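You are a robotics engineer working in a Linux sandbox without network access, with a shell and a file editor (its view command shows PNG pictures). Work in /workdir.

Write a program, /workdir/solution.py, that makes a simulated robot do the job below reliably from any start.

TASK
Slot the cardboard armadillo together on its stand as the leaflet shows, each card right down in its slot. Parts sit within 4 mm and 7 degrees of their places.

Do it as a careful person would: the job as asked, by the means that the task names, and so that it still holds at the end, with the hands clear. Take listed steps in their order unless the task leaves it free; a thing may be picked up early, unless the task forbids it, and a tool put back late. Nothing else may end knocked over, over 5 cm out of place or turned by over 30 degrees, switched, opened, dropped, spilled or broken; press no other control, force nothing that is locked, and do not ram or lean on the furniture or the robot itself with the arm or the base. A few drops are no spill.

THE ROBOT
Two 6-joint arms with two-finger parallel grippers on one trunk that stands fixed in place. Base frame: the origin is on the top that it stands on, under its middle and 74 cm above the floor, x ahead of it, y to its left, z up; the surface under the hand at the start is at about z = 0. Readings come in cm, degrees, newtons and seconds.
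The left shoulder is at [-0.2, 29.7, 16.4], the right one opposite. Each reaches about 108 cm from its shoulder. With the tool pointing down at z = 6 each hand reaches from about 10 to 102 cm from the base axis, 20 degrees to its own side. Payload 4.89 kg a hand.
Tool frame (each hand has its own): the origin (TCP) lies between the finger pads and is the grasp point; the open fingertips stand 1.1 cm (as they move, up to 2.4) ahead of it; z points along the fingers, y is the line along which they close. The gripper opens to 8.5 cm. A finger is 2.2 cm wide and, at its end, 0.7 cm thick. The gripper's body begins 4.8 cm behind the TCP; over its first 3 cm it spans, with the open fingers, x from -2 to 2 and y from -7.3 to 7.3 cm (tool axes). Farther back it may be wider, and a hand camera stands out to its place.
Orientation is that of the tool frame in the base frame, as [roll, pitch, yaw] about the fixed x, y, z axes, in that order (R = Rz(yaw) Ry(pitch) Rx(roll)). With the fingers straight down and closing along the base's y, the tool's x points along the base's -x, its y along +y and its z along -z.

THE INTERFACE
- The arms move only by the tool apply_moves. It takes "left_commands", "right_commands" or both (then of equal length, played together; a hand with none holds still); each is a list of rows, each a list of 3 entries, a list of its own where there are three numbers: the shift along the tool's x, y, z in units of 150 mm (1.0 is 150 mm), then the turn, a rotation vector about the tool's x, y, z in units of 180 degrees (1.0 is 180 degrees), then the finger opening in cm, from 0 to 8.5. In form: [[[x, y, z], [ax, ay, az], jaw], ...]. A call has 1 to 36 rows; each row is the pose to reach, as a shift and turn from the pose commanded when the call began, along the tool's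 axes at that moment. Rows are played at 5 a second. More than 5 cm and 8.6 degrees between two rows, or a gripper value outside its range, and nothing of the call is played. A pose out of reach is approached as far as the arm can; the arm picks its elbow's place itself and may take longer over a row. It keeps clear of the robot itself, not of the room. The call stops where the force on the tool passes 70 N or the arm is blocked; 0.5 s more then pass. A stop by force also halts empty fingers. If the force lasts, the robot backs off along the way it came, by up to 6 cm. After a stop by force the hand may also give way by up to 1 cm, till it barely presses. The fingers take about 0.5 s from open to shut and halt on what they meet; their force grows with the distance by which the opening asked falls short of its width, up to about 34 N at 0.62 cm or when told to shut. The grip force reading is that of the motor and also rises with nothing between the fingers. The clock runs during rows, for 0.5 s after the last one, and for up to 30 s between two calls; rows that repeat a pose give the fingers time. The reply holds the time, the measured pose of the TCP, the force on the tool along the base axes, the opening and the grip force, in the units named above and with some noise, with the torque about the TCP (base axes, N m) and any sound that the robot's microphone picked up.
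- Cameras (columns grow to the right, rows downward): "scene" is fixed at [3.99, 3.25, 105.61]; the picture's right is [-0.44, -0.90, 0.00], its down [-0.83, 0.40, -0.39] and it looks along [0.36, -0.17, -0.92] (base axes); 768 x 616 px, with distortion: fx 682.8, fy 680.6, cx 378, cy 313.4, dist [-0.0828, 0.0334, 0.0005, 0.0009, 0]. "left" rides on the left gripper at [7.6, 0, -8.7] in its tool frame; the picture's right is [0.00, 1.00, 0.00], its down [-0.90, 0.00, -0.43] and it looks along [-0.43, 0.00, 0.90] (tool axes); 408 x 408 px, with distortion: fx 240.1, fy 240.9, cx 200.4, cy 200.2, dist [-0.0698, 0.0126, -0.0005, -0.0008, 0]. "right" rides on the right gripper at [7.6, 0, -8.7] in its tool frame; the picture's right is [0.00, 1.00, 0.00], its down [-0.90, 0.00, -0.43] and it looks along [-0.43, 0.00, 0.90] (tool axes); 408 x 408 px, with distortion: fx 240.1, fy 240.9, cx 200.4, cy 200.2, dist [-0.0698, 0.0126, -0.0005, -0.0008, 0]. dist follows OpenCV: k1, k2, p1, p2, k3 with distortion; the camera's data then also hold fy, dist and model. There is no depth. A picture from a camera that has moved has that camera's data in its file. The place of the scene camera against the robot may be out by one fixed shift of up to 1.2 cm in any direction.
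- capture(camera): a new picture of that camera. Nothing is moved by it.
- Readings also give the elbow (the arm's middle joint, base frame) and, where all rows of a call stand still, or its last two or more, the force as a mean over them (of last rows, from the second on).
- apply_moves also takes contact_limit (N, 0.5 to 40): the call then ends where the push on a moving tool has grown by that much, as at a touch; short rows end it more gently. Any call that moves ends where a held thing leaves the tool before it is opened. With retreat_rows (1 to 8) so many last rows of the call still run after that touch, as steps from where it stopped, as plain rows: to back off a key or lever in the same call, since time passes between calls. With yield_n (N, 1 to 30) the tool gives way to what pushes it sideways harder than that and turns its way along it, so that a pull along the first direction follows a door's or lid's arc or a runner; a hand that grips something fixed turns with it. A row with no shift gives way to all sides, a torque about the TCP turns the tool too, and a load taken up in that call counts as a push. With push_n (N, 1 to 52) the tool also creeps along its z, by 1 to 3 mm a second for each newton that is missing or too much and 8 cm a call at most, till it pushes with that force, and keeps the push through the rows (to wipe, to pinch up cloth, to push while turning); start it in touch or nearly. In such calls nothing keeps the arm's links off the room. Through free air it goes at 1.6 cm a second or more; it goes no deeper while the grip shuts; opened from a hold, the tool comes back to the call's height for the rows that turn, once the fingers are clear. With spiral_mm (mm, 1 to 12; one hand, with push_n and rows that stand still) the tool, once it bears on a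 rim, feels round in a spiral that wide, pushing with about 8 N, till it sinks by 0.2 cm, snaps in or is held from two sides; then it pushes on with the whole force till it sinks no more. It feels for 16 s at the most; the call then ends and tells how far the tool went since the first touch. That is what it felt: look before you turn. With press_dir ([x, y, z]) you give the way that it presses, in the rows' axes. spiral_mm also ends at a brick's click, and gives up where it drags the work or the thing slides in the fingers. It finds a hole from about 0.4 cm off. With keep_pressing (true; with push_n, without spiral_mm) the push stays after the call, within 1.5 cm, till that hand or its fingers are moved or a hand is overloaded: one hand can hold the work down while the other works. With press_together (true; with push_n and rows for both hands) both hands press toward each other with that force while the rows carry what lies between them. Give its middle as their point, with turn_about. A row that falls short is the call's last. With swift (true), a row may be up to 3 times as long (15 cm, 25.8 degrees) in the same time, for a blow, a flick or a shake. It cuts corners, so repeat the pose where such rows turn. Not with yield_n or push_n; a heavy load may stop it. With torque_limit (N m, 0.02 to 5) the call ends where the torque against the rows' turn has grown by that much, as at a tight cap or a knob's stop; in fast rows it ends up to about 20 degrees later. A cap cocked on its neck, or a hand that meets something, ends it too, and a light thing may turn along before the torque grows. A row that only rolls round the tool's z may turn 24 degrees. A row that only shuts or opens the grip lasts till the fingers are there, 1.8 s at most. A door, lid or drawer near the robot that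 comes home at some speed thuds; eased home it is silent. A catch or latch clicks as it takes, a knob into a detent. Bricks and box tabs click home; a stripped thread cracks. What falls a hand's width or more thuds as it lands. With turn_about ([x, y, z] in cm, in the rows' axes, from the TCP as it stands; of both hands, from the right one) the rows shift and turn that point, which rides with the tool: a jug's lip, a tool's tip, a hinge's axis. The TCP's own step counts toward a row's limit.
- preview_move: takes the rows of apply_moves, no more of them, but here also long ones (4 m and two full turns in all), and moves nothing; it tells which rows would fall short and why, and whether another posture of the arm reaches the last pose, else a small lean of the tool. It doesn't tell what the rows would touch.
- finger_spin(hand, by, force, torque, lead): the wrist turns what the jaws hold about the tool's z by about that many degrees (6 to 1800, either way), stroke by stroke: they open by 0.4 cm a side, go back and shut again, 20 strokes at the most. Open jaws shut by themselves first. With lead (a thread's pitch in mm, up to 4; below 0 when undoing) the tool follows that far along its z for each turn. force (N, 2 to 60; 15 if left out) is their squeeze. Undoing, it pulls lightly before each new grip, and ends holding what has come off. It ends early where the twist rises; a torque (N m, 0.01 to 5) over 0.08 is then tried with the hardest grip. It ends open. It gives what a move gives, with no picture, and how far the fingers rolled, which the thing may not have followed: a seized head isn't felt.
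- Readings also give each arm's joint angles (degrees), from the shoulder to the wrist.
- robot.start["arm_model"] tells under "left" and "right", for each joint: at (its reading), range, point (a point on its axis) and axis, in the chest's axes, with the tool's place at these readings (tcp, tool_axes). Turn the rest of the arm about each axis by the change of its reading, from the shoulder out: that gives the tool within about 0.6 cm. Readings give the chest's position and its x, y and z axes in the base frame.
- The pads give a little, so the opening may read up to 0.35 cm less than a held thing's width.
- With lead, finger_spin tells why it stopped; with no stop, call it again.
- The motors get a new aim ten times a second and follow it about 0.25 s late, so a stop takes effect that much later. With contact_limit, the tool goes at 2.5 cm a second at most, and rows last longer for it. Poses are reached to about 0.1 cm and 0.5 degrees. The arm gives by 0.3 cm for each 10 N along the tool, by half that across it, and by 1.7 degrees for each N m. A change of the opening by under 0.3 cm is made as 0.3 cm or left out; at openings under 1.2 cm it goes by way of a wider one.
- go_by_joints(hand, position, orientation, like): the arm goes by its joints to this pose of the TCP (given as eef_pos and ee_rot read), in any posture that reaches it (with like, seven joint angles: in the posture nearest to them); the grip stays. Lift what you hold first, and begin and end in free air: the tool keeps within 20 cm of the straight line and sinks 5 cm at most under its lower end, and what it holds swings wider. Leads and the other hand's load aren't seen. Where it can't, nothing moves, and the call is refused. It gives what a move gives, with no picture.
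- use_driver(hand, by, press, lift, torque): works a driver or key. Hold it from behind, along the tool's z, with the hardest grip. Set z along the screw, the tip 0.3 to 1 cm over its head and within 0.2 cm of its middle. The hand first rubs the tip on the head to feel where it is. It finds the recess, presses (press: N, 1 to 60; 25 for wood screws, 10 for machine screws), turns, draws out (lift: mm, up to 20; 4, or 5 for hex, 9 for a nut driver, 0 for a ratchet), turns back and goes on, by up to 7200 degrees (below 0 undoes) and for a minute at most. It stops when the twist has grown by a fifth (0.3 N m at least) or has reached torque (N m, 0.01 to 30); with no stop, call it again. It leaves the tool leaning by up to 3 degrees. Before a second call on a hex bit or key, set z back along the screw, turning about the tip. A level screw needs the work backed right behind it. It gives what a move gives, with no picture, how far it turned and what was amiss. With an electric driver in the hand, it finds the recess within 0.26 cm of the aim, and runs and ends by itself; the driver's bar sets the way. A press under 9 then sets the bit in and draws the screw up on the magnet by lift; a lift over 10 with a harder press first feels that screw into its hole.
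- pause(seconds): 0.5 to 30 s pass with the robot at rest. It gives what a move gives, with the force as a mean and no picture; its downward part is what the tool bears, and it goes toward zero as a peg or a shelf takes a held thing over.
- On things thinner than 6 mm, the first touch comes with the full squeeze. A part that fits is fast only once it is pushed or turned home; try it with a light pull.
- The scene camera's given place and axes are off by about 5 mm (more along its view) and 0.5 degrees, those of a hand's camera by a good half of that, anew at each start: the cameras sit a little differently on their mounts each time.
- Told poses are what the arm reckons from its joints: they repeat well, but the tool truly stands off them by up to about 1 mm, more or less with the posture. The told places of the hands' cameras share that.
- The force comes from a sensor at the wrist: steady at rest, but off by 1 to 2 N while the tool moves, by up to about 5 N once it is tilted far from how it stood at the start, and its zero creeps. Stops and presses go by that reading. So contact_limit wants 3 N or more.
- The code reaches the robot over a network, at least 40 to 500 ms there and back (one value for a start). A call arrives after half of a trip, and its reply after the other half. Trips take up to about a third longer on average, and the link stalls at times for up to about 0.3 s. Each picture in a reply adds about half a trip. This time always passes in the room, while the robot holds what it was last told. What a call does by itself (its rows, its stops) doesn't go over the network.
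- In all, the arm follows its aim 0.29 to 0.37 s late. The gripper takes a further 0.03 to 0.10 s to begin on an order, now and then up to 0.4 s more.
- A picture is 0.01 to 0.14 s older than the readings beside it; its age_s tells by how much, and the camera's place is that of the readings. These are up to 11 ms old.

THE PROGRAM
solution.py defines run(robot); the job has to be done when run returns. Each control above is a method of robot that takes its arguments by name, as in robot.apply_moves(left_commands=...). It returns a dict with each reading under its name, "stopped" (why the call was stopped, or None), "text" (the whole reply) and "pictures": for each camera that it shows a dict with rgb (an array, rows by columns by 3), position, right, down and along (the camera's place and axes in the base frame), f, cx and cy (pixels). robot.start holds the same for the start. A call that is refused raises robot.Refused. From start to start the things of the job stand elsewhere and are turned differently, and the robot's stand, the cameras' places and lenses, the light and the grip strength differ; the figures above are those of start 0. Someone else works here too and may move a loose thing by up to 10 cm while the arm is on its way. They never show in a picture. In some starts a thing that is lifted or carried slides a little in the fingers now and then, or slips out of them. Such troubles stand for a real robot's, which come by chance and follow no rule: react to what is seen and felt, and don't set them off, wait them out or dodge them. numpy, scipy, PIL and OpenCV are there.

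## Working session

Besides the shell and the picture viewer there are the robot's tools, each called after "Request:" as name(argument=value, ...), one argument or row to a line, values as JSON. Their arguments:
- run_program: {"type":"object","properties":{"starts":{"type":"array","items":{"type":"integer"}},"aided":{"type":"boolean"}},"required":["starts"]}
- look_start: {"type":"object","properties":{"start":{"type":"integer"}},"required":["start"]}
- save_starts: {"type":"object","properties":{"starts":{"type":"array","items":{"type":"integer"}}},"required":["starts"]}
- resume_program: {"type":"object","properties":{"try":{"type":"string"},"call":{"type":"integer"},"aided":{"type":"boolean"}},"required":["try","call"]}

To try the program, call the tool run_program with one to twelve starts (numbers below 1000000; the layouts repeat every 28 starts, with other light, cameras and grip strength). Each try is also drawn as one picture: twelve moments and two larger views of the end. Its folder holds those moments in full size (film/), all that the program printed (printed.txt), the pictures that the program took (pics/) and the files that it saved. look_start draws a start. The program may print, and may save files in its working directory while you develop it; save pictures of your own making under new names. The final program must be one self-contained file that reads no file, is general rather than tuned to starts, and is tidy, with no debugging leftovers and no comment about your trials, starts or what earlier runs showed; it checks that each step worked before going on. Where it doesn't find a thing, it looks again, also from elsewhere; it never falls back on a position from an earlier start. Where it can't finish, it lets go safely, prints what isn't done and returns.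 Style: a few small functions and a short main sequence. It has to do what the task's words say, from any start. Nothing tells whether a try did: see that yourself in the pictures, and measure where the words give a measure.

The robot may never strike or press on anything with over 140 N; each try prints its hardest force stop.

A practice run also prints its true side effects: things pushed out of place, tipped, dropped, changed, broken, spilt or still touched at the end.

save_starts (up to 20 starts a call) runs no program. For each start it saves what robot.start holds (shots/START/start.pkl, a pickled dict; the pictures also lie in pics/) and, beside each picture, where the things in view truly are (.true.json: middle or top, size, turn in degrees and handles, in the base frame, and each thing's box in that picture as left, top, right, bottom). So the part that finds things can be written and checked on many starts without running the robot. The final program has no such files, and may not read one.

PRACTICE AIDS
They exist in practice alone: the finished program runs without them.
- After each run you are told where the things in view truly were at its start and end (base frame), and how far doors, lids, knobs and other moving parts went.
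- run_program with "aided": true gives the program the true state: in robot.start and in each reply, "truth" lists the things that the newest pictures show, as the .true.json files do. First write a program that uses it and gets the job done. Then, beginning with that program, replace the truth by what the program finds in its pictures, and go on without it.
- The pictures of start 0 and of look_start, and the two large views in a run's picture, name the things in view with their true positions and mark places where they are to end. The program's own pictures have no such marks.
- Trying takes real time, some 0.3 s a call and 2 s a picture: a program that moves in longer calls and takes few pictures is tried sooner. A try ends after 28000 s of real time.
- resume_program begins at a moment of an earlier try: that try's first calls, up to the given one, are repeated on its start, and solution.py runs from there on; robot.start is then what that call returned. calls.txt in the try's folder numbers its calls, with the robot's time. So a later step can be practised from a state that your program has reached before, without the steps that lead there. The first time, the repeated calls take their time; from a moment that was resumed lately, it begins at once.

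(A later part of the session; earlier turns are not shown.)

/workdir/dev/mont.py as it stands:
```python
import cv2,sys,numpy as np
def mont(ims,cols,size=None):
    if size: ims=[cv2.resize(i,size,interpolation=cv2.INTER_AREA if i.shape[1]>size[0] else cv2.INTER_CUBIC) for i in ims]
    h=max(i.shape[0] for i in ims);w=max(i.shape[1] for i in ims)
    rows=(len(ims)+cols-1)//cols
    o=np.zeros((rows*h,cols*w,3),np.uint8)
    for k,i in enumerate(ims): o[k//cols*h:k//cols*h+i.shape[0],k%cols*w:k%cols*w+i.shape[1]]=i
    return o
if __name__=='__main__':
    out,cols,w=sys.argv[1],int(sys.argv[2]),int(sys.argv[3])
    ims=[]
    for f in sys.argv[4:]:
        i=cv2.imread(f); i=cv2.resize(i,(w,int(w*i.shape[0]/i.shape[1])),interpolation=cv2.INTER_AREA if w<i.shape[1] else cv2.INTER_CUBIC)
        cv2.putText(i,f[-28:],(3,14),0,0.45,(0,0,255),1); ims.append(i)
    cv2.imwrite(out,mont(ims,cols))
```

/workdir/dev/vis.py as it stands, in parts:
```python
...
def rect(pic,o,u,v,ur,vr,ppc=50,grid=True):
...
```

View /workdir/view/a.png

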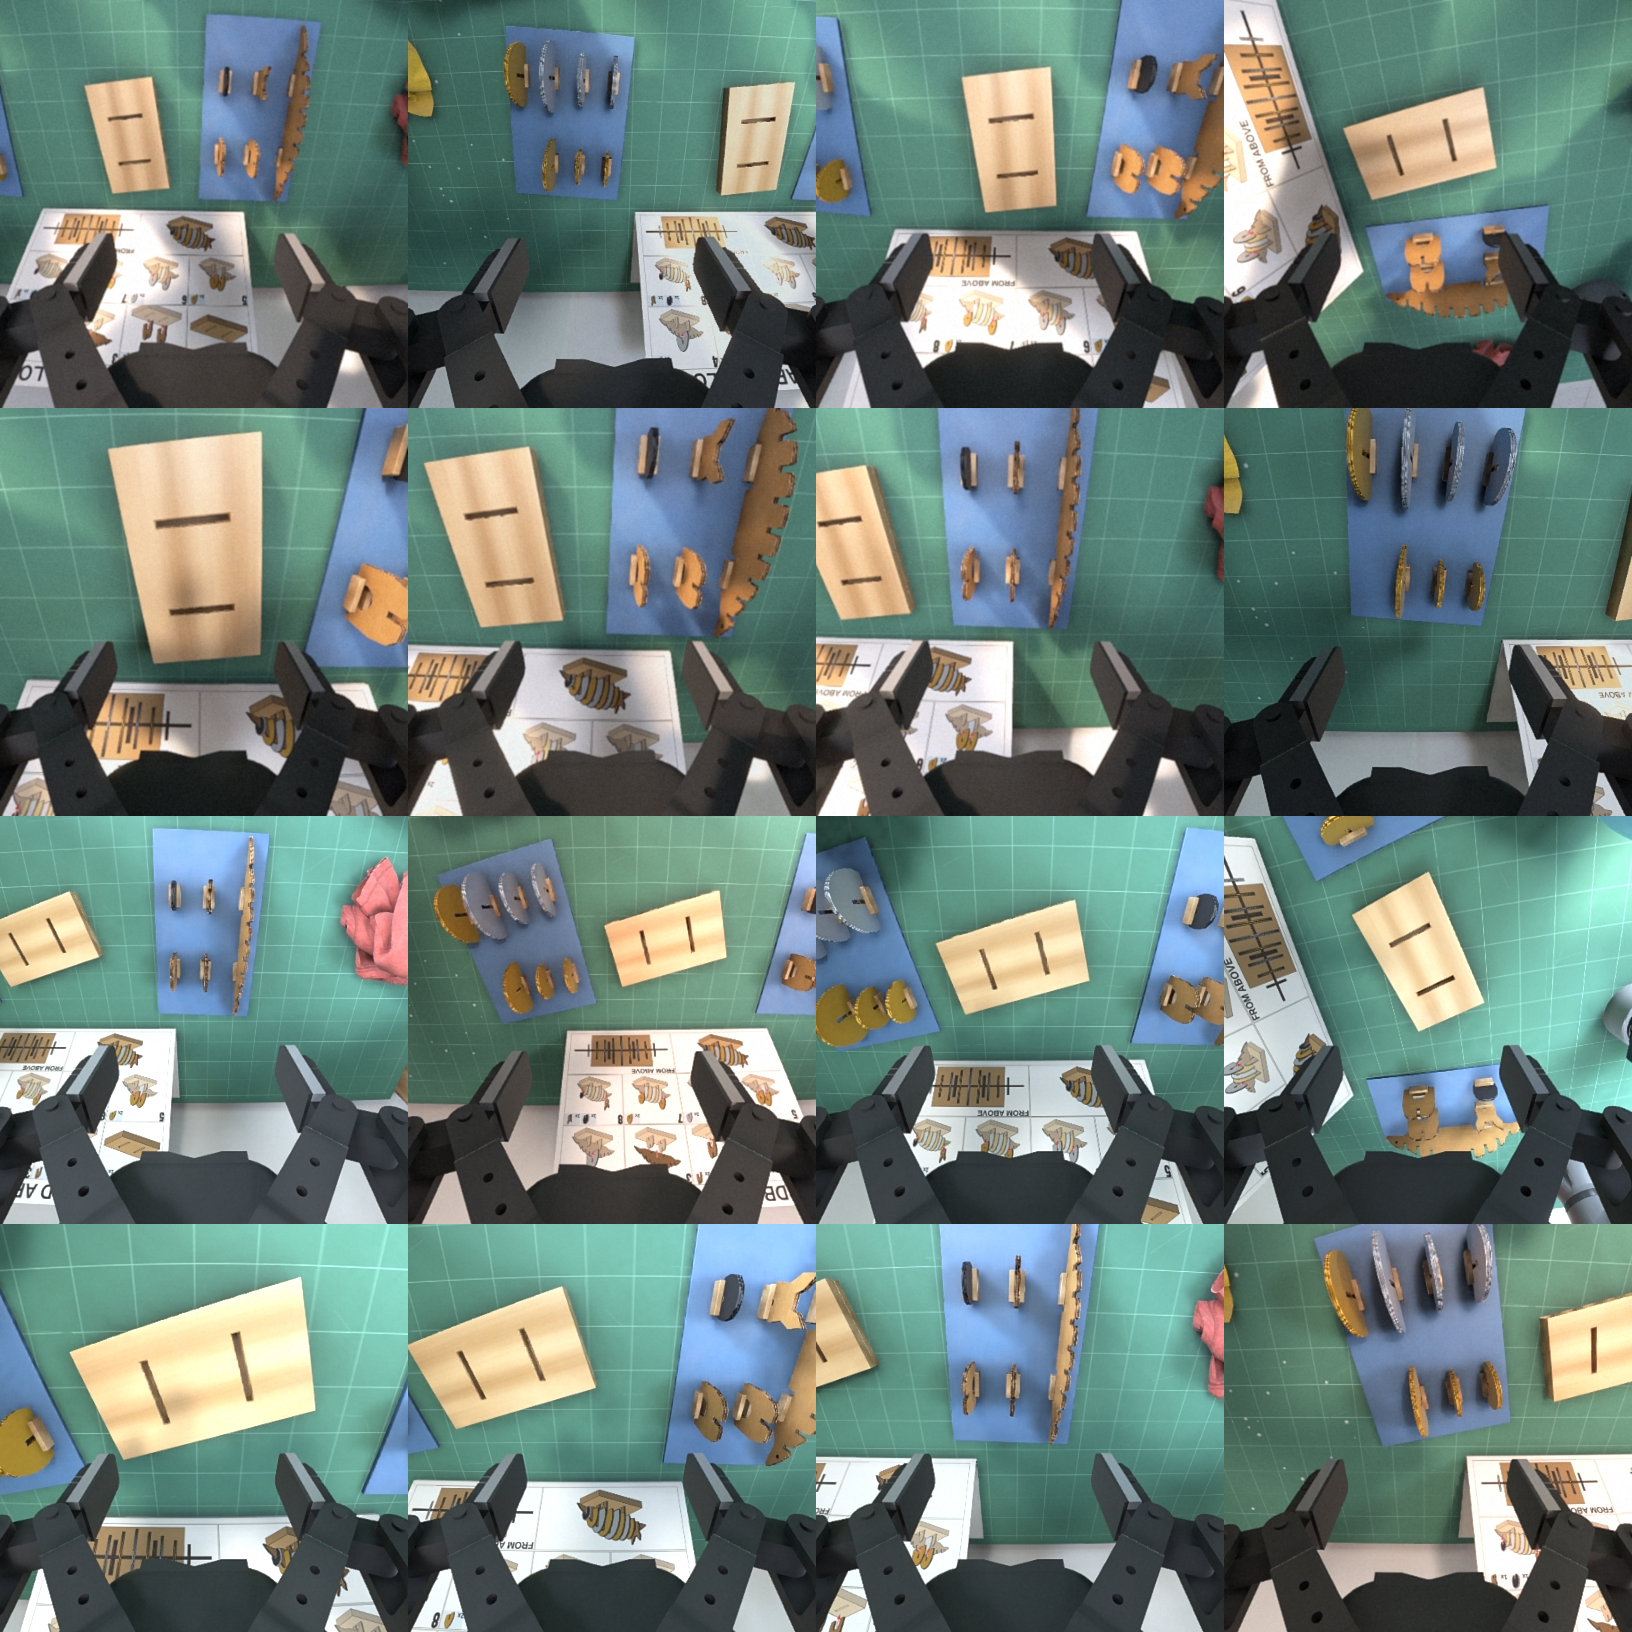

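```bash
cd /workdir && cat > dev/see.py <<'E'
import cv2
import numpy as np
from scipy.optimize import least_squares
from scipy.spatial.transform import Rotation as Rot


def frame(at=(0, 0, 0), turn=(0, 0, 0)):
    """Pose from a shift (cm) and a rotation vector (degrees)."""
    pose = np.eye(4)
    pose[:3, :3] = Rot.from_rotvec(np.array(turn, float), degrees=True).as_matrix()
    pose[:3, 3] = at
    return pose


def place(pose, points):
    return points @ pose[:3, :3].T + pose[:3, 3]


inv = np.linalg.inv


class Shape:
    """A flat outline with a thickness, as points and outward normals."""

    def __init__(self, corners, axes, thickness, step, holes=()):
        plane = np.eye(3)[list(axes)]
        half = np.cross(*plane) * thickness / 2
        points, normals, depths = [], [], []
        for k, ring in enumerate((corners, *holes)):
            ring = np.array(ring, float)
            for a, b in zip(ring, np.roll(ring, -1, 0)):
                length = np.linalg.norm(b - a)
                n = int(round(length / step))
                for t in (np.arange(n) + 0.5) / max(n, 1):
                    points.append((a + t * (b - a)) @ plane + half * (k > 0))
                    normals.append(np.array([b[1] - a[1], a[0] - b[0]]) @ plane / length)
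                    depths.append(half * (k == 0))
        self.points, self.normals, self.depths = map(np.array, (points, normals, depths))

    def outline(self, pose, eye):
        sight = place(inv(pose), eye) - self.points
        hidden = np.sign((sight * self.normals).sum(1) * (sight * self.depths).sum(1))
        return self.points - self.depths * hidden[:, None]


def box(w, h, x=0.0):
    return [(x - w / 2, -h / 2), (x + w / 2, -h / 2), (x + w / 2, h / 2), (x - w / 2, h / 2)]


STAND = Shape(box(19, 11), (0, 1), 2.4, 0.5, [box(0.6, 6, x)[::-1] for x in (-3.9, 3.9)])
BODY_BOARD = Shape(box(31, 18), (0, 1), 0.6, 1.0)
BAND_BOARD = Shape(box(28, 20), (0, 1), 0.6, 1.0)


class View:
    def __init__(self, pic, fix=np.eye(4)):
        self.pic = pic
        axes = Rot.from_matrix(np.column_stack([pic['right'], pic['down'], pic['along']]))
        self.told = frame(pic['position'], axes.as_rotvec(degrees=True))
        self.pose = self.told @ fix
        self.rgb = cv2.GaussianBlur(pic['rgb'].astype(np.float32), (0, 0), 0.7)

    def project(self, points, pose=None):
        q = place(inv(self.pose if pose is None else pose), points)
        x, y = np.moveaxis(np.clip(q[..., :2] / np.maximum(q[..., 2:], 1e-3), -1.5, 1.5), -1, 0)
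        k1, k2, p1, p2, k3 = self.pic['dist']
        r = x * x + y * y
        g = 1 + r * (k1 + r * (k2 + r * k3))
        return np.stack([self.pic['f'] * (x * g + 2 * p1 * x * y + p2 * (r + 2 * x * x)) + self.pic['cx'],
                         self.pic['fy'] * (y * g + 2 * p2 * x * y + p1 * (r + 2 * y * y)) + self.pic['cy']], -1)

    def tint(self, channel):
        return np.log((self.rgb[..., channel] + 12) / (self.rgb[..., 1] + 12))


def sample(image, pixels):
    return cv2.remap(image, pixels.astype(np.float32), None, cv2.INTER_LINEAR,
                     borderMode=cv2.BORDER_CONSTANT, borderValue=(np.nan,) * 4)


def search(view, shape, pose, image, dofs, spans, step, dturn):
    """Grid search over two shifts and one turn (indices in dofs)."""
    grid = np.zeros((2 * int(spans[0] / step) + 1, 2 * int(spans[1] / step) + 1, 3))
    grid[..., dofs[0]], grid[..., dofs[1]] = (np.indices(grid.shape[:2]) - np.array(grid.shape[:2])[:, None, None] // 2) * step
    grid = grid.reshape(-1, 3)
    every = max(1, len(shape.points) // 60)
    points, normals = shape.outline(pose, view.pose[:3, 3])[::every], shape.normals[::every]
    best = -1, pose
    for angle in np.arange(-int(spans[2] / dturn), int(spans[2] / dturn) + 1) * dturn:
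        turn = np.eye(3)[dofs[2] - 3] * angle
        inner, outer = (sample(image, view.project(place(pose, place(frame(turn=turn), points + normals * d) + grid[:, None])))
                        for d in (-step, step))
        score = np.nan_to_num(np.clip((inner - outer) / 0.3, -1, 1)).mean(1)
        if score.max() > best[0]:
            best = score.max(), pose @ frame(grid[score.argmax()], turn)
    return best


def match(view, shape, pose, reach):
    """Outline points with the nearest strong edge in the picture."""
    points = shape.outline(pose, view.pose[:3, 3])
    pixels = view.project(place(pose, points))
    along = np.cross(shape.normals, shape.depths[0])
    ahead, out = (view.project(place(pose, points + d * 0.01)) - pixels for d in (along, shape.normals))
    normals = ahead[:, ::-1] * (1, -1) / np.linalg.norm(ahead, axis=1)[:, None]
    normals *= np.sign((normals * out).sum(1))[:, None]
    steps = np.arange(-reach - 1, reach + 1.1, 0.5)
    profile = sample(view.rgb, pixels[:, None] + steps[:, None] * normals[:, None])
    slope = np.nan_to_num(np.linalg.norm(profile[:, 2:] - profile[:, :-2], axis=2))
    before, here, after = slope[:, :-2], slope[:, 1:-1], slope[:, 2:]
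    peaks = here * ((here >= before) & (here > after)) / (1 + (steps[2:-2] / reach) ** 2)
    i, k = np.arange(len(points)), peaks.argmax(1)
    good = peaks[i, k] > 4
    i, k = i[good], k[good]
    offset = steps[2:-2][k] + 0.25 * (after[i, k] - before[i, k]) / (2 * here[i, k] - before[i, k] - after[i, k])
    return points[i], pixels[i] + offset[:, None] * normals[i], normals[i], np.minimum(here[i, k] / 20, 1)


def misses(view, found, pose, camera=None):
    points, pixels, normals, _ = found
    return ((pixels - view.project(place(pose, points), camera)) * normals).sum(1)


def moved(pose, dofs, x):
    full = np.zeros(6)
    full[list(dofs)] = x
    return pose @ frame(full[:3], full[3:])


def refine(view, shape, pose, dofs, reaches=(6, 3, 2)):
    for reach in reaches:
        found = match(view, shape, pose, reach)
        fit = least_squares(lambda x: np.r_[(misses(view, found, moved(pose, dofs, x[1:])) - x[0]) * found[3], x * 0.3],
                            np.zeros(len(dofs) + 1), loss='cauchy', f_scale=reach / 5)
        pose = moved(pose, dofs, fit.x[1:])
    return pose, (np.abs(misses(view, found, pose) - fit.x[0]) < 1).sum() / len(shape.points), fit.x[0]


FLAT = (0, 1, 5)
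E
cat > dev/t_stand.py <<'E'
import sys,pickle,glob,time
sys.path.insert(0,'/workdir/dev')
from see import *
np.set_printoptions(precision=2,suppress=True,linewidth=200)
def yaw(T): return np.degrees(np.arctan2(T[1,0],T[0,0]))
for f in sorted(glob.glob('/workdir/runs/010_*/log.pkl')):
    L=pickle.load(open(f,'rb'))
    T={t['name']:t for l in L for t in l['reply']['truth']}
    st=T['slotted stand']; o=f[18:-8]
    for i in (0,1):
        v=View(L[i]['pic']); t0=time.time()
        sc,p=search(v,STAND,frame((35,-5,1.2)),v.tint(0),FLAT,(20,28,90),1.0,6)
        p,q,b=refine(v,STAND,p,FLAT)
        o+=' | %.2f %.2f %s %.1f'%(sc,q,p[:2,3]-st['centre'][:2],(yaw(p)-st['yaw']+90)%180-90)
        sh=(BODY_BOARD,BAND_BOARD)[i]
        sc,p=search(v,sh,frame((33,(20,-32)[i],0.3)),v.tint(2),FLAT,(16,20,36),1.0,4)
        p,q,b=refine(v,sh,p,FLAT)
        if i: tr=frame(T['band board']['centre'],(0,0,T['band board']['yaw']+90))
        else: tr=frame(T['long body card']['centre'],(0,0,T['long body card']['yaw']+180))@frame((0,-6,0))
        o+=' B %.2f %.2f %s %.1f'%(sc,q,p[:2,3]-tr[:2,3],(yaw(p)-yaw(tr)+90)%180-90)
    print(o,'%.1fs'%(time.time()-t0))
E
python3 dev/t_stand.py
```

```text
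start0 | 0.70 0.65 [-0.27  0.08] -0.9 B 0.69 0.92 [ 0.14 -0.22] -0.1 | 0.68 1.00 [ 0.15 -0.06] -0.2 B 0.80 0.95 [ 0.28 -0.02] -0.2 1.1s
start11 | 0.68 0.84 [ 0.04 -0.12] 0.1 B 0.99 1.00 [0.02 0.08] -0.1 | 0.59 0.99 [0.   0.08] 0.4 B 0.88 0.90 [-0.08  0.11] -0.4 1.0s
start12 | 0.68 0.74 [ 0.36 -0.54] 0.3 B 0.61 0.52 [ 0.03 -3.05] 0.1 | 0.65 0.73 [-0.02  0.25] 0.6 B 0.83 0.93 [ 0.21 -0.08] 0.6 1.0s
start14 | 0.67 0.87 [-0.23  0.43] 0.0 B 0.70 0.91 [-0.01  0.11] -0.1 | 0.69 0.72 [-0.36 -0.14] 0.1 B 0.80 0.96 [-0.25 -0.03] -0.1 1.0s
start15 | 0.54 0.79 [-0.27  0.18] 0.3 B 0.94 0.85 [-0.18 -0.34] -0.2 | 0.66 0.99 [0.06 0.19] 0.4 B 0.90 0.92 [0.13 0.27] 0.8 1.0s
start20 | 0.70 0.78 [ 0.15 -0.02] -0.0 B 0.57 0.56 [-0.2  -3.03] -0.0 | 0.65 0.85 [-0.02 -0.4 ] 0.3 B 0.81 0.95 [-0.03 -0.21] 0.7 0.9s
start21 | 0.59 0.93 [0.26 0.1 ] 0.3 B 0.58 0.74 [0.41 0.17] -0.4 | 0.67 0.85 [-0.43 -0.26] 0.5 B 0.68 0.76 [-0.35 -0.72] -0.3 0.9s
start24 | 0.68 0.85 [ 0.06 -0.59] 0.5 B 0.52 0.71 [ 0.06 -0.13] 0.0 | 0.69 0.97 [-0.34  0.34] 0.0 B 0.68 0.71 [-0.51 -0.12] -0.5 0.9s
start26 | 0.68 0.99 [0.03 0.18] 0.3 B 0.60 0.92 [0.21 0.15] -0.1 | 0.64 0.83 [ 0.15 -0.05] 0.9 B 0.80 0.96 [ 0.35 -0.07] 0.3 0.9s
start4 | 0.70 0.88 [ 0.3  -0.02] -0.4 B 0.54 0.74 [ 0.4  -0.05] 0.1 | 0.69 0.95 [ 0.24 -0.16] -0.7 B 0.72 0.82 [ 0.16 -0.21] -0.3 0.9s
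start7 | 0.69 0.82 [-0.2  -0.39] -0.5 B 0.63 0.84 [ 0.14 -0.58] -0.5 | 0.69 1.00 [-0.04  0.02] 0.4 B 0.81 0.97 [ 0.11 -0.03] 0.1 0.9s
start9 | 0.62 0.85 [-0.12 -0.19] 0.1 B 0.61 0.51 [-0.57 -3.33] 0.2 | 0.65 0.99 [-0.26  0.58] -0.6 B 0.86 1.00 [-0.44  0.29] -0.1 0.9s
```

```bash
cd /workdir && cat > dev/t_col.py <<'E'
import sys,pickle,glob,time
sys.path.insert(0,'/workdir/dev')
from see import *
np.set_printoptions(precision=2,suppress=True,linewidth=200)
from mont import mont
ims=[]
for f in sorted(glob.glob('/workdir/runs/010_*/log.pkl')):
    L=pickle.load(open(f,'rb'))
    T={t['name']:t for l in L for t in l['reply']['truth']}
    st=T['slotted stand']; o=f[18:-8]
    for i in (0,1):
        v=View(L[i]['pic']); ab=np.dstack([v.tint(0),v.tint(2)])
        m=(ab[...,0]<-0.15)&(ab[...,1]<0.08)
        mat=np.median(ab[m],0)
        if i: tr=frame(T['band board']['centre'],(0,0,T['band board']['yaw']+90))
        else: tr=frame(T['long body card']['centre'],(0,0,T['long body card']['yaw']+180))@frame((0,-6,0))
        tr[2,3]=0.6
        g=np.array([[[x,y,0] for x in np.linspace(-1.5,1.5,5)] for y in np.linspace(-7,2,12)])
        bl=sample(ab,v.project(place(tr,g))).reshape(-1,2)-mat
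        s=frame(st['centre'],(0,0,st['yaw'])); g=np.array([[[x,y,1.2] for x in (-8,-6,-2,0,2,6,8)] for y in np.linspace(-4,4,12)])
        wd=sample(ab,v.project(place(s,g))).reshape(-1,2)-mat
        o+=' | mat %s sd %s blue %s wood %s'%(mat,ab[m].std(0),np.nanmedian(bl,0),np.nanmedian(wd,0))
        if len(ims)<8:
            d=ab-mat; ims.append(np.clip(np.dstack([128+d[...,1]*200,128+0*d[...,0],128+d[...,0]*150]),0,255).astype(np.uint8))
    print(o)
cv2.imwrite('/workdir/view/a.png',mont(ims,4))
for s in range(28):
    import json
    T={t['name']:t for t in json.load(open(glob.glob(f'/workdir/shots/{s}/pics/*scene.true.json')[0]))['things']}
    print(s,[T[n]['centre'][:2]+[T[n]['yaw']] if n in T else None for n in ('slotted stand','armadillo leaflet')],end='; ')
E
python3 dev/t_col.py
```

```text
start0 | mat [-0.41 -0.09] sd [0.04 0.02] blue [0.16 0.36] wood [ 0.57 -0.17] | mat [-0.43 -0.06] sd [0.04 0.02] blue [0.14 0.37] wood [ 0.53 -0.1 ]
start11 | mat [-0.39 -0.07] sd [0.03 0.02] blue [0.16 0.35] wood [ 0.48 -0.11] | mat [-0.35 -0.11] sd [0.03 0.02] blue [0.12 0.38] wood [ 0.35 -0.03]
start12 | mat [-0.42 -0.07] sd [0.04 0.02] blue [0.14 0.37] wood [ 0.52 -0.12] | mat [-0.34 -0.13] sd [0.03 0.02] blue [0.13 0.38] wood [ 0.46 -0.06]
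start14 | mat [-0.4  -0.06] sd [0.03 0.01] blue [0.15 0.36] wood [ 0.52 -0.11] | mat [-0.43 -0.07] sd [0.04 0.02] blue [0.14 0.38] wood [ 0.47 -0.06]
start15 | mat [-0.43 -0.09] sd [0.04 0.02] blue [0.15 0.36] wood [ 0.55 -0.17] | mat [-0.29 -0.16] sd [0.03 0.03] blue [0.13 0.36] wood [ 0.43 -0.12]
start20 | mat [-0.39 -0.06] sd [0.04 0.03] blue [0.16 0.37] wood [ 0.55 -0.12] | mat [-0.39 -0.06] sd [0.04 0.02] blue [0.15 0.36] wood [ 0.4  -0.03]
start21 | mat [-0.42 -0.05] sd [0.03 0.02] blue [0.17 0.35] wood [ 0.56 -0.15] | mat [-0.38 -0.08] sd [0.03 0.02] blue [0.14 0.37] wood [ 0.53 -0.1 ]
start24 | mat [-0.36 -0.1 ] sd [0.03 0.02] blue [0.16 0.38] wood [ 0.58 -0.13] | mat [-0.39 -0.1 ] sd [0.04 0.02] blue [0.16 0.36] wood [ 0.55 -0.09]
start26 | mat [-0.36 -0.11] sd [0.03 0.03] blue [0.15 0.34] wood [ 0.54 -0.13] | mat [-0.39 -0.1 ] sd [0.04 0.02] blue [0.15 0.37] wood [0.39 0.07]
start4 | mat [-0.38 -0.07] sd [0.03 0.02] blue [0.18 0.35] wood [ 0.56 -0.15] | mat [-0.4  -0.06] sd [0.04 0.02] blue [0.14 0.36] wood [ 0.53 -0.09]
start7 | mat [-0.38 -0.09] sd [0.04 0.03] blue [0.16 0.36] wood [ 0.57 -0.14] | mat [-0.42 -0.09] sd [0.04 0.02] blue [0.14 0.37] wood [ 0.51 -0.08]
start9 | mat [-0.37 -0.13] sd [0.03 0.02] blue [0.14 0.39] wood [ 0.54 -0.13] | mat [-0.33 -0.12] sd [0.03 0.02] blue [0.13 0.39] wood [ 0.39 -0.07]
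0 [[36.2, -6.2, 159.0], [61.0, -2.0, -90.0]]; 1 [[35.3, 0.9, 4.0], [66.2, -1.8, -90.0]]; 2 [[35.4, -4.9, -53.0], [66.0, -7.0, -90.0]]; 3 [[35.7, -17.6, -160.0], [66.0, -12.0, -90.0]]; 4 [[29.6, -2.1, 96.0], [56.4, -8.3, -89.0]]; 5 [[41.9, -0.7, -33.0], [66.0, 3.8, -89.0]]; 6 [[29.6, -6.1, -59.0], [60.9, -2.7, -88.0]]; 7 [[35.9, 2.1, -174.0], [60.2, 2.3, -91.0]]; 8 [[39.3, -11.6, -19.0], [66.2, -7.7, -89.0]]; 9 [[43.1, 2.6, 100.0], [66.0, 3.0, -90.0]]; 10 [[38.3, -17.9, 37.0], [66.7, -7.1, -90.0]]; 11 [[35.5, -7.3, -109.0], [61.4, -14.1, -90.0]]; 12 [[29.3, -3.9, 37.0], [61.2, -2.6, -91.0]]; 13 [[29.5, 1.4, 160.0], [61.0, -2.0, -90.0]]; 14 [[34.6, -0.8, 123.0], [61.0, -2.0, -90.0]]; 15 [[33.4, -14.3, -74.0], [61.0, -12.0, -90.0]]; 16 [[29.5, 0.8, -163.0], [55.1, -7.8, -91.0]]; 17 [[33.1, -4.9, 16.0], [60.6, 5.7, -88.0]]; 18 [[35.9, -4.6, 124.0], [65.6, -0.5, -90.0]]; 19 [[29.5, -4.2, 161.0], [61.0, -2.0, -90.0]]; 20 [[33.7, 2.5, -158.0], [61.0, 4.1, -90.0]]; 21 [[26.2, -8.8, -81.0], [56.0, -7.0, -90.0]]; 22 [[34.3, -0.5, -88.0], [66.4, 0.5, -89.0]]; 23 [[38.6, 0.7, 99.0], [61.0, -2.0, -90.0]]; 24 [[28.9, -6.1, -124.0], [56.0, -7.0, -90.0]]; 25 [[29.6, -6.6, -140.0], [56.0, -7.0, -90.0]]; 26 [[31.2, -6.7, -160.0], [61.1, 4.0, -89.0]]; 27 [[34.5, -10.8, -6.0], [65.0, -7.7, -90.0]]; 
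```

```bash
cd /workdir && python3 - <<'E'
s=open('dev/see.py').read()
s=s.replace('''    def tint(self, channel):
        return np.log((self.rgb[..., channel] + 12) / (self.rgb[..., 1] + 12))
''','')
s=s.replace('''(0, 0), 0.7)
''','''(0, 0), 0.7)
        tint = np.log((self.rgb[..., ::2] + 12) / (self.rgb[..., 1:2] + 12))
        green = (tint[..., 0] < -0.15) & (tint[..., 1] < 0.08)
        tint -= np.median(tint[green], 0) if green.mean() > 0.02 else (-0.39, -0.09)
        self.mat = np.float32(np.linalg.norm(tint, axis=2) < 0.16)
        self.blue = np.float32(np.linalg.norm(tint - (0.15, 0.36), axis=2) < 0.16)
        self.warm = np.float32(tint[..., 0] > 0.27)
''')
s=s.replace("pose, image, dofs","pose, masks, dofs")
s=s.replace('''for d in (-step, step))
        score = np.nan_to_num(np.clip((inner - outer) / 0.3, -1, 1)).mean(1)''','''for image, d in zip(masks, (-step, step)))
        score = np.nan_to_num(inner * outer).mean(1)''')
s+='''

def calibrate(views, stand):
    """The camera's true place on the hand, from views of the stand."""
    x = np.zeros(10)
    for reach in (8, 4, 2):
        for view in views:
            view.pose = view.told @ frame(x[:3], x[3:6])
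        found = [match(view, STAND, refine(view, STAND, stand, FLAT)[0] if reach == 8 else moved(stand, FLAT, x[6:9]), 2) for view in views]

        def residuals(x):
            fix, pose = frame(x[:3], x[3:6]), moved(stand, FLAT, x[6:9])
            return np.concatenate([(misses(v, f, pose, v.told @ fix) - x[9]) * f[3] for v, f in zip(views, found)] + [x[:6] * 0.5])
        fit = least_squares(residuals, x, loss='cauchy', f_scale=reach / 6)
        x = fit.x
    return x, fit
'''
open('dev/see.py','w').write(s)
s=open('dev/t_stand.py').read()
s=s.replace('v.tint(0)','(v.warm,v.mat)').replace('v.tint(2)','(v.blue,v.mat)')
open('dev/t_stand.py','w').write(s)
E
python3 dev/t_stand.py
cat > dev/t_cal.py <<'E'
import sys,pickle,glob,time
sys.path.insert(0,'/workdir/dev')
from see import *
np.set_printoptions(precision=2,suppress=True,linewidth=200)
def yaw(T): return np.degrees(np.arctan2(T[1,0],T[0,0]))
for f in sorted(glob.glob('/workdir/runs/010_*/log.pkl')):
    L=pickle.load(open(f,'rb'))
    T={t['name']:t for l in L for t in l['reply']['truth']}
    st=T['slotted stand']; S=frame(st['centre'],(0,0,st['yaw']))
    for i in (2,9):
        vs=[View(l['pic']) for l in L[i:i+6]]
        x,fit=calibrate(vs,S)
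        P=moved(S,FLAT,x[6:9])
        per=[]
        for v in vs:
            v.pose=v.told@frame(x[:3],x[3:6]); p,q,b=refine(v,STAND,P,FLAT); per.append(np.linalg.norm(p[:2,3]-P[:2,3]))
        print(f[18:-8],x[:6],'stand',P[:2,3]-S[:2,3],'%.2f'%x[8],'bleed %.2f'%x[9],'mad %.2f'%np.median(abs(fit.fun)),np.array(per)*10)
E
python3 dev/t_cal.py
```

```text
start0 | 0.70 0.65 [-0.27  0.08] -0.9 B 0.71 0.92 [ 0.14 -0.22] -0.1 | 0.69 1.00 [ 0.15 -0.06] -0.2 B 0.89 0.95 [ 0.28 -0.02] -0.2 1.0s
start11 | 0.70 0.84 [ 0.04 -0.12] 0.1 B 0.96 1.00 [0.02 0.08] -0.1 | 0.64 0.99 [0.   0.08] 0.4 B 0.89 0.90 [-0.08  0.11] -0.4 1.0s
start12 | 0.70 0.74 [ 0.36 -0.54] 0.3 B 0.71 0.89 [0.02 0.25] 0.3 | 0.68 0.73 [-0.02  0.25] 0.6 B 0.86 0.93 [ 0.21 -0.08] 0.6 1.0s
start14 | 0.65 0.87 [-0.23  0.43] 0.0 B 0.75 0.91 [-0.01  0.11] -0.1 | 0.70 0.72 [-0.36 -0.14] 0.1 B 0.88 0.96 [-0.25 -0.03] -0.1 1.0s
start15 | 0.50 0.59 [-0.47  0.86] 0.3 B 0.95 0.85 [-0.18 -0.34] -0.2 | 0.70 0.99 [0.06 0.19] 0.4 B 0.89 0.92 [0.13 0.27] 0.8 1.0s
start20 | 0.69 0.78 [ 0.16 -0.03] -0.0 B 0.67 0.83 [0.28 0.04] 0.0 | 0.70 0.85 [-0.02 -0.4 ] 0.3 B 0.88 0.95 [-0.04 -0.21] 0.7 0.9s
start21 | 0.52 0.93 [0.26 0.1 ] 0.3 B 0.56 0.74 [0.41 0.17] -0.4 | 0.63 0.85 [-0.43 -0.26] 0.5 B 0.68 0.76 [-0.35 -0.72] -0.3 1.0s
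start24 | 0.68 0.85 [ 0.06 -0.6 ] 0.5 B 0.55 0.71 [ 0.06 -0.13] 0.0 | 0.68 0.97 [-0.34  0.34] 0.0 B 0.68 0.71 [-0.51 -0.12] -0.5 0.9s
start26 | 0.67 0.99 [0.03 0.18] 0.2 B 0.72 0.92 [0.21 0.14] -0.1 | 0.68 0.83 [ 0.15 -0.05] 0.9 B 0.91 0.96 [ 0.35 -0.07] 0.3 0.9s
start4 | 0.70 0.88 [ 0.3  -0.02] -0.4 B 0.56 0.74 [ 0.4  -0.05] 0.1 | 0.63 0.95 [ 0.24 -0.16] -0.7 B 0.74 0.82 [ 0.16 -0.21] -0.3 0.9s
start7 | 0.70 0.82 [-0.2  -0.39] -0.5 B 0.72 0.79 [ 0.15 -0.57] -0.5 | 0.70 1.00 [-0.04  0.02] 0.4 B 0.89 0.97 [ 0.11 -0.03] 0.1 1.0s
start9 | 0.47 0.85 [-0.12 -0.19] 0.1 B 0.68 0.88 [-0.43 -0.14] 0.2 | 0.69 0.70 [0.07 1.04] -0.5 B 0.86 1.00 [-0.43  0.29] -0.1 1.0s
start0 [-0.24  0.12 -0.5  -0.09  0.38 -0.16] stand [-0.04 -0.06] -0.51 bleed -0.03 mad 0.17 [0.17 0.42 0.21 0.19 0.12 0.33]
start0 [-0.24 -0.07 -0.21  0.23  0.21  0.17] stand [-0.07 -0.08] -0.44 bleed -0.07 mad 0.17 [0.45 0.73 0.25 0.13 0.11 0.03]
start11 [ 0.19  0.26  0.03  0.18 -0.23 -0.35] stand [0.1  0.03] 0.50 bleed -0.05 mad 0.17 [0.58 0.23 0.21 0.19 0.07 2.79]
start11 [-0.03 -0.04 -0.18 -0.09 -0.07 -0.14] stand [ 0.05 -0.01] 0.49 bleed 0.11 mad 0.18 [0.27 0.16 0.11 0.15 0.07 0.07]
start12 [-0.11 -0.11  0.37  0.02 -0.03  0.35] stand [ 0.05 -0.04] -0.09 bleed -0.05 mad 0.14 [0.14 0.07 0.23 0.17 0.05 0.09]
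start12 [-0.21 -0.16  0.32  0.24  0.03  0.61] stand [ 0.02 -0.11] -0.04 bleed 0.04 mad 0.15 [0.17 0.15 0.48 0.16 0.05 0.16]
start14 [ 0.12  0.36 -0.28  0.24 -0.33 -0.07] stand [-0.09  0.09] -0.01 bleed 0.11 mad 0.13 [0.21 0.25 0.16 0.26 0.05 0.03]
start14 [ 0.29  0.15 -0.2  -0.22 -0.27 -0.06] stand [-0.07  0.07] 0.09 bleed -0.13 mad 0.15 [0.07 0.26 0.21 0.26 0.03 4.65]
start15 [ 0.15  0.44 -0.56 -0.12  0.2  -0.03] stand [0.05 0.02] 0.46 bleed -0.09 mad 0.18 [0.26 0.24 0.17 0.53 0.03 0.29]
start15 [-0.04  0.21 -0.25  0.11 -0.19 -0.01] stand [0.11 0.14] 0.49 bleed -0.04 mad 0.19 [0.21 0.06 0.15 0.29 0.07 0.32]
start20 [-0.02 -0.1  -0.15  0.16  0.03 -0.13] stand [-0.04 -0.05] 0.25 bleed -0.04 mad 0.18 [0.32 0.33 0.69 0.33 0.09 0.02]
start20 [ 0.17 -0.03 -0.17 -0.03 -0.    0.17] stand [-0.02 -0.11] 0.12 bleed -0.11 mad 0.16 [0.2  0.08 0.26 0.11 0.05 0.36]
start21 [ 0.1  -0.27  0.31  0.28 -0.23 -0.21] stand [0.01 0.09] 0.48 bleed -0.17 mad 0.18 [0.52 0.18 0.19 0.76 0.01 0.23]
start21 [ 0.16 -0.04  0.72 -0.07  0.48  0.06] stand [ 0.03 -0.03] 0.66 bleed -0.12 mad 0.20 [0.45 0.26 0.12 0.2  0.02 0.1 ]
start24 [ 0.09 -0.13  0.43 -0.06  0.06  0.12] stand [ 0.06 -0.03] 0.42 bleed 0.04 mad 0.16 [0.17 0.12 0.17 0.07 0.18 0.11]
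start24 [ 0.03  0.12  0.68 -0.15  0.11 -0.49] stand [ 0.03 -0.04] 0.51 bleed -0.17 mad 0.13 [0.05 0.04 0.12 0.09 0.32 0.04]
start26 [-0.21  0.06 -0.12  0.19  0.07 -0.13] stand [-0.02 -0.09] 0.43 bleed -0.16 mad 0.18 [0.37 0.27 0.51 0.22 0.07 0.01]
start26 [ 0.13 -0.15 -0.13  0.12 -0.23  0.07] stand [-0.04 -0.06] 0.54 bleed 0.09 mad 0.19 [0.18 0.22 0.74 0.32 0.08 0.42]
start4 [-0.13 -0.13 -0.08  0.26  0.26  0.01] stand [-0.04  0.09] -0.30 bleed -0.19 mad 0.18 [0.66 0.13 0.19 0.47 0.01 0.18]
start4 [ 0.12 -0.28  0.   -0.11  0.3  -0.35] stand [0.01 0.06] -0.22 bleed -0.20 mad 0.19 [0.59 0.18 0.12 0.12 0.02 0.32]
start7 [ 0.16  0.24 -0.5  -0.05  0.52 -0.24] stand [0.06 0.09] -0.06 bleed -0.10 mad 0.18 [0.28 0.79 0.32 0.14 0.04 0.09]
start7 [-0.12  0.17  0.1   0.28  0.06  0.57] stand [0.1  0.05] -0.22 bleed -0.14 mad 0.18 [0.33 0.81 0.64 0.24 0.06 0.03]
start9 [ 0.03  0.15  0.21 -0.17  0.18  0.29] stand [-0.1   0.08] -0.16 bleed -0.16 mad 0.17 [0.33 0.28 0.28 0.62 0.03 0.16]
start9 [-0.19  0.23  0.35 -0.   -0.01 -0.43] stand [-0.06  0.  ] 0.05 bleed -0.23 mad 0.17 [0.44 0.16 0.2  0.03 0.01 0.47]
```

```bash
cd /workdir && python3 - <<'E'
import pickle,sys,cv2,numpy as np
sys.path.insert(0,'dev')
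from mont import mont
from vis import rect
L=pickle.load(open('runs/006_start1/log.pkl','rb'))
ims=[]
for i,h,top in ((1,'left',7.2),(16,'right',9.8),(21,'right',9.4),(29,'right',8.6),(37,'right',7.3),(45,'left',5.7),(50,'left',5.6)):
    p=np.array(L[i]['last'][h+'_eef_pos']); sg=-1 if h=='left' else 1
    ims.append(rect(L[i]['pic'],p+(0,0.25*sg,-top),(1,0,0),(0,0,1),(-5.6,5.6),(-0.8,9.4),36))
cv2.imwrite('view/a.png',mont(ims,4))
i=9;p=np.array(L[i]['last']['left_eef_pos'])
cv2.imwrite('view/b.png',rect(L[i]['pic'],p+(0,-0.25,-7.8),(1,0,0),(0,0,1),(-16,16),(-1,8.5),50))
E
```

```text
(no output)
```

View /workdir/view/a.png

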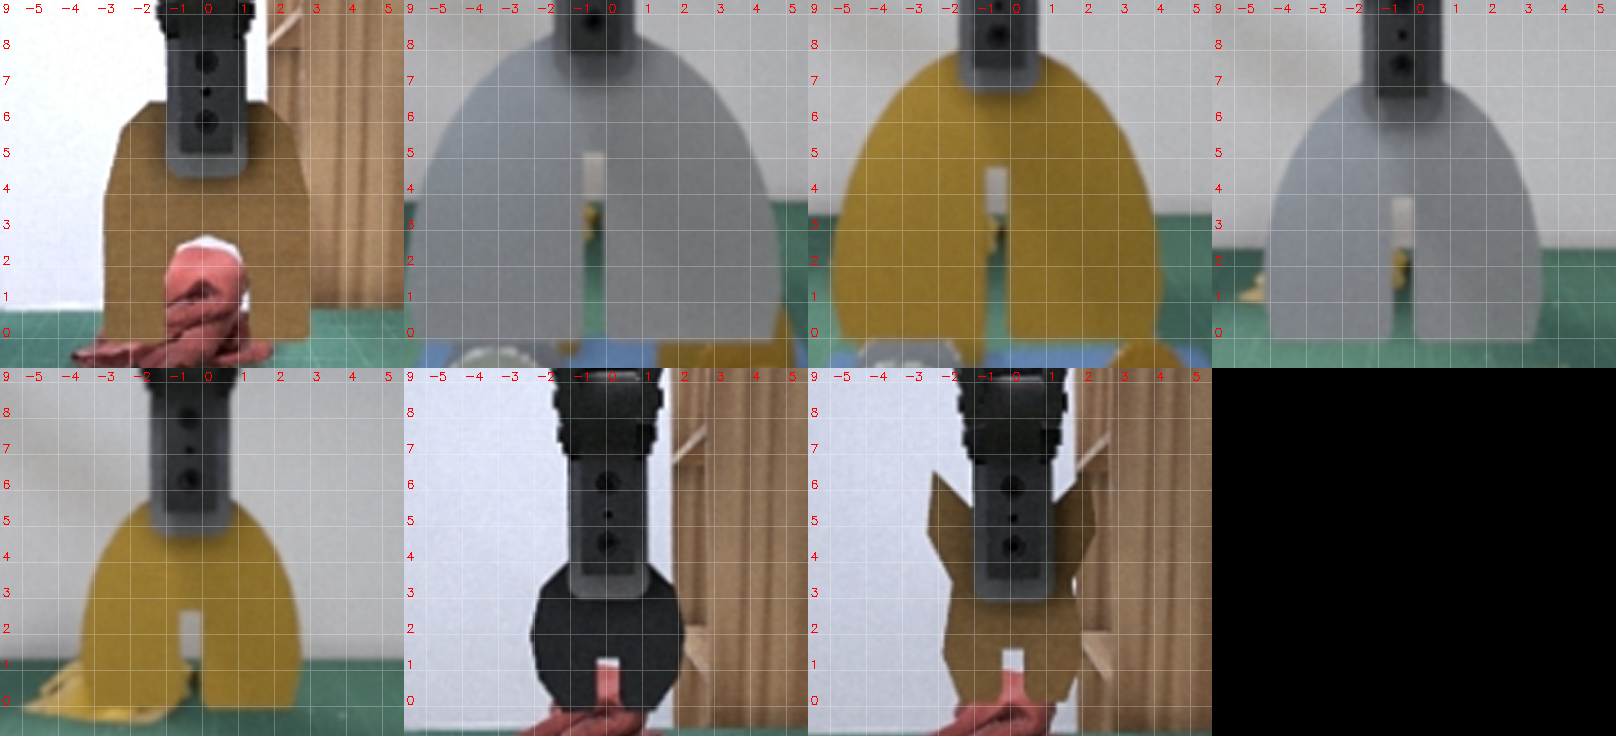

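View /workdir/view/b.png

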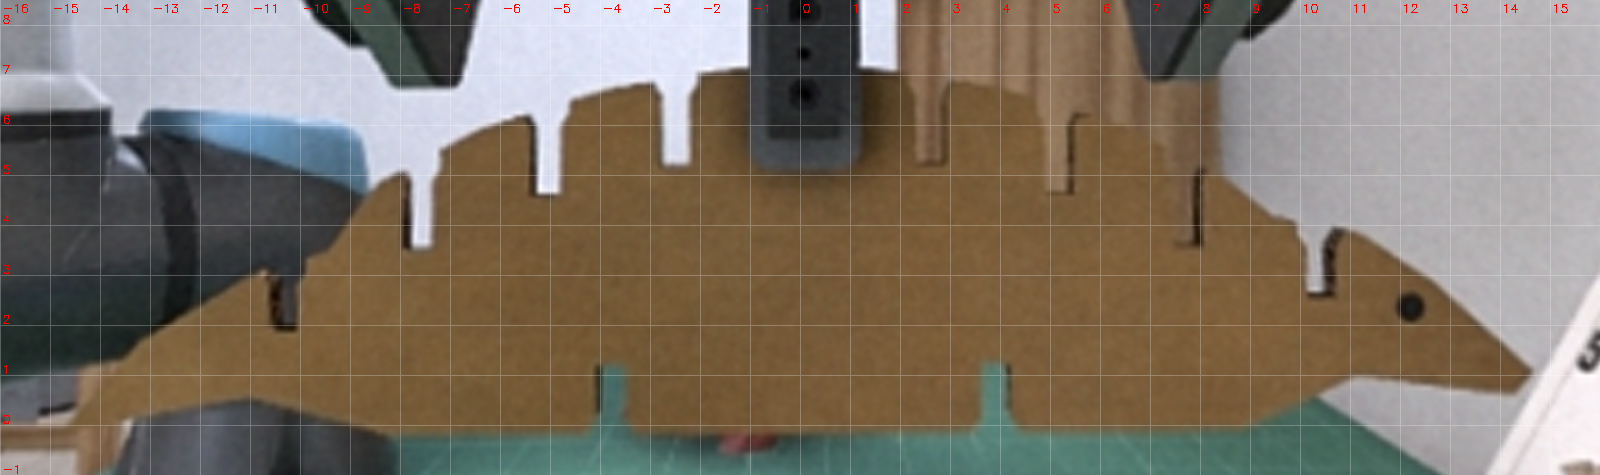

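```bash
cd /workdir && cat > dev/arm.py <<'E'


def upright(at, yaw=0.0, lean=0.0, roll=0.0):
    """Tool pose pointing down; its camera looks toward yaw, the fingers tip that way by lean."""
    return frame(at, (0, 0, yaw)) @ frame(turn=(roll, 0, 0)) @ frame(turn=(0, 180 - lean, 0))


def shifted(pose, by):
    return frame(by) @ pose


def heading(pose, centre=0.0):
    return (np.degrees(np.arctan2(-pose[0, 1], pose[1, 1])) - centre + 180) % 360 - 180 + centre


class Hand:
    reading = None

    def __init__(self, robot, name, side):
        self.robot, self.name, self.side = robot, name, side
        self.jaw, self.fix = 8.5, np.eye(4)

    def read(self, what):
        return Hand.reading[f'{self.name}_{what}']

    @property
    def pose(self):
        return frame(self.read('eef_pos'), Rot.from_euler('xyz', self.read('ee_rot'), degrees=True).as_rotvec(degrees=True))

    def path(self, start, goal, step):
        """Poses along a straight line; the wrist turns the way its joint allows."""
        yaws = [heading(pose, -35 * self.side) for pose in (start, goal)]
        tilts = [frame(turn=(0, 0, -yaw))[:3, :3] @ pose[:3, :3] for yaw, pose in zip(yaws, (start, goal))]
        tilt = Rot.from_matrix(tilts[0].T @ tilts[1]).as_rotvec(degrees=True)
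        shift = goal[:3, 3] - start[:3, 3]
        n = int(max(np.linalg.norm(shift) / step, (abs(yaws[1] - yaws[0]) + np.linalg.norm(tilt)) / 8)) + 1
        return [frame(shift * t) @ start @ frame(turn=start[2, :3] * (yaws[1] - yaws[0]) * t) @ frame(turn=tilt * t)
                for t in np.arange(1, n + 1) / n]

    def rows(self, poses):
        steps = [inv(self.pose) @ pose for pose in poses]
        return {self.name + '_commands': [[(s[:3, 3] / 15).tolist(), (Rot.from_matrix(s[:3, :3]).as_rotvec() / np.pi).tolist(), self.jaw]
                                          for s in steps]}

    def move(self, *goals, step=4.0, **limits):
        poses = [self.pose]
        for goal in goals:
            poses += self.path(poses[-1], goal, step)
        poses = poses[1:] + poses[-1:]
        for k in range(0, len(poses), 36):
            Hand.reading = self.robot.apply_moves(**self.rows(poses[k:k + 36]), **limits)
            if Hand.reading['stopped']:
                return False
        return True

    def grip(self, opening):
        self.jaw = opening
        Hand.reading = self.robot.apply_moves(**{self.name + '_commands': [[[0, 0, 0], [0, 0, 0], opening]] * 3})

    def look(self):
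        return View(self.robot.capture(camera=self.name)['pictures'][self.name], self.fix)
E
cat dev/see.py dev/arm.py > solution.py && cat >> solution.py <<'E'

def run(robot):
    Hand.reading = robot.start
    L, R = Hand(robot, 'left', 1), Hand(robot, 'right', -1)
    for h in (L, R):
        h.move(shifted(h.pose, (-4, 0, 35 - h.pose[2, 3])), upright((36, 25 * h.side, 35)))
    L.move(upright((36, 4, 27), 90))
    L.grip(0.5)
    o = upright((36, 4, 26), 90, 55) @ frame((0,0,0))
    o = o @ frame(-(np.array([7.6, 0, -8.7]) + 20 * np.array([-0.43, 0, 0.903])))
    L.move(upright((36, 4, 27), -90))
    r = robot.preview_move(**R.rows([o])); print(r)
    r = robot.preview_move(**R.rows([upright((20, -36, 10))])); print(r)
    r = robot.preview_move(**R.rows([upright((20, -36, 20)), upright((20, -36, 10), 0, -25)])); print(r)
    R.move(o); print(Hand.reading['text'][:300])
    R.look()
    L.grip(1.3); R.look()
    L.grip(2.0); R.look()
E
```

```text
(no output)
```

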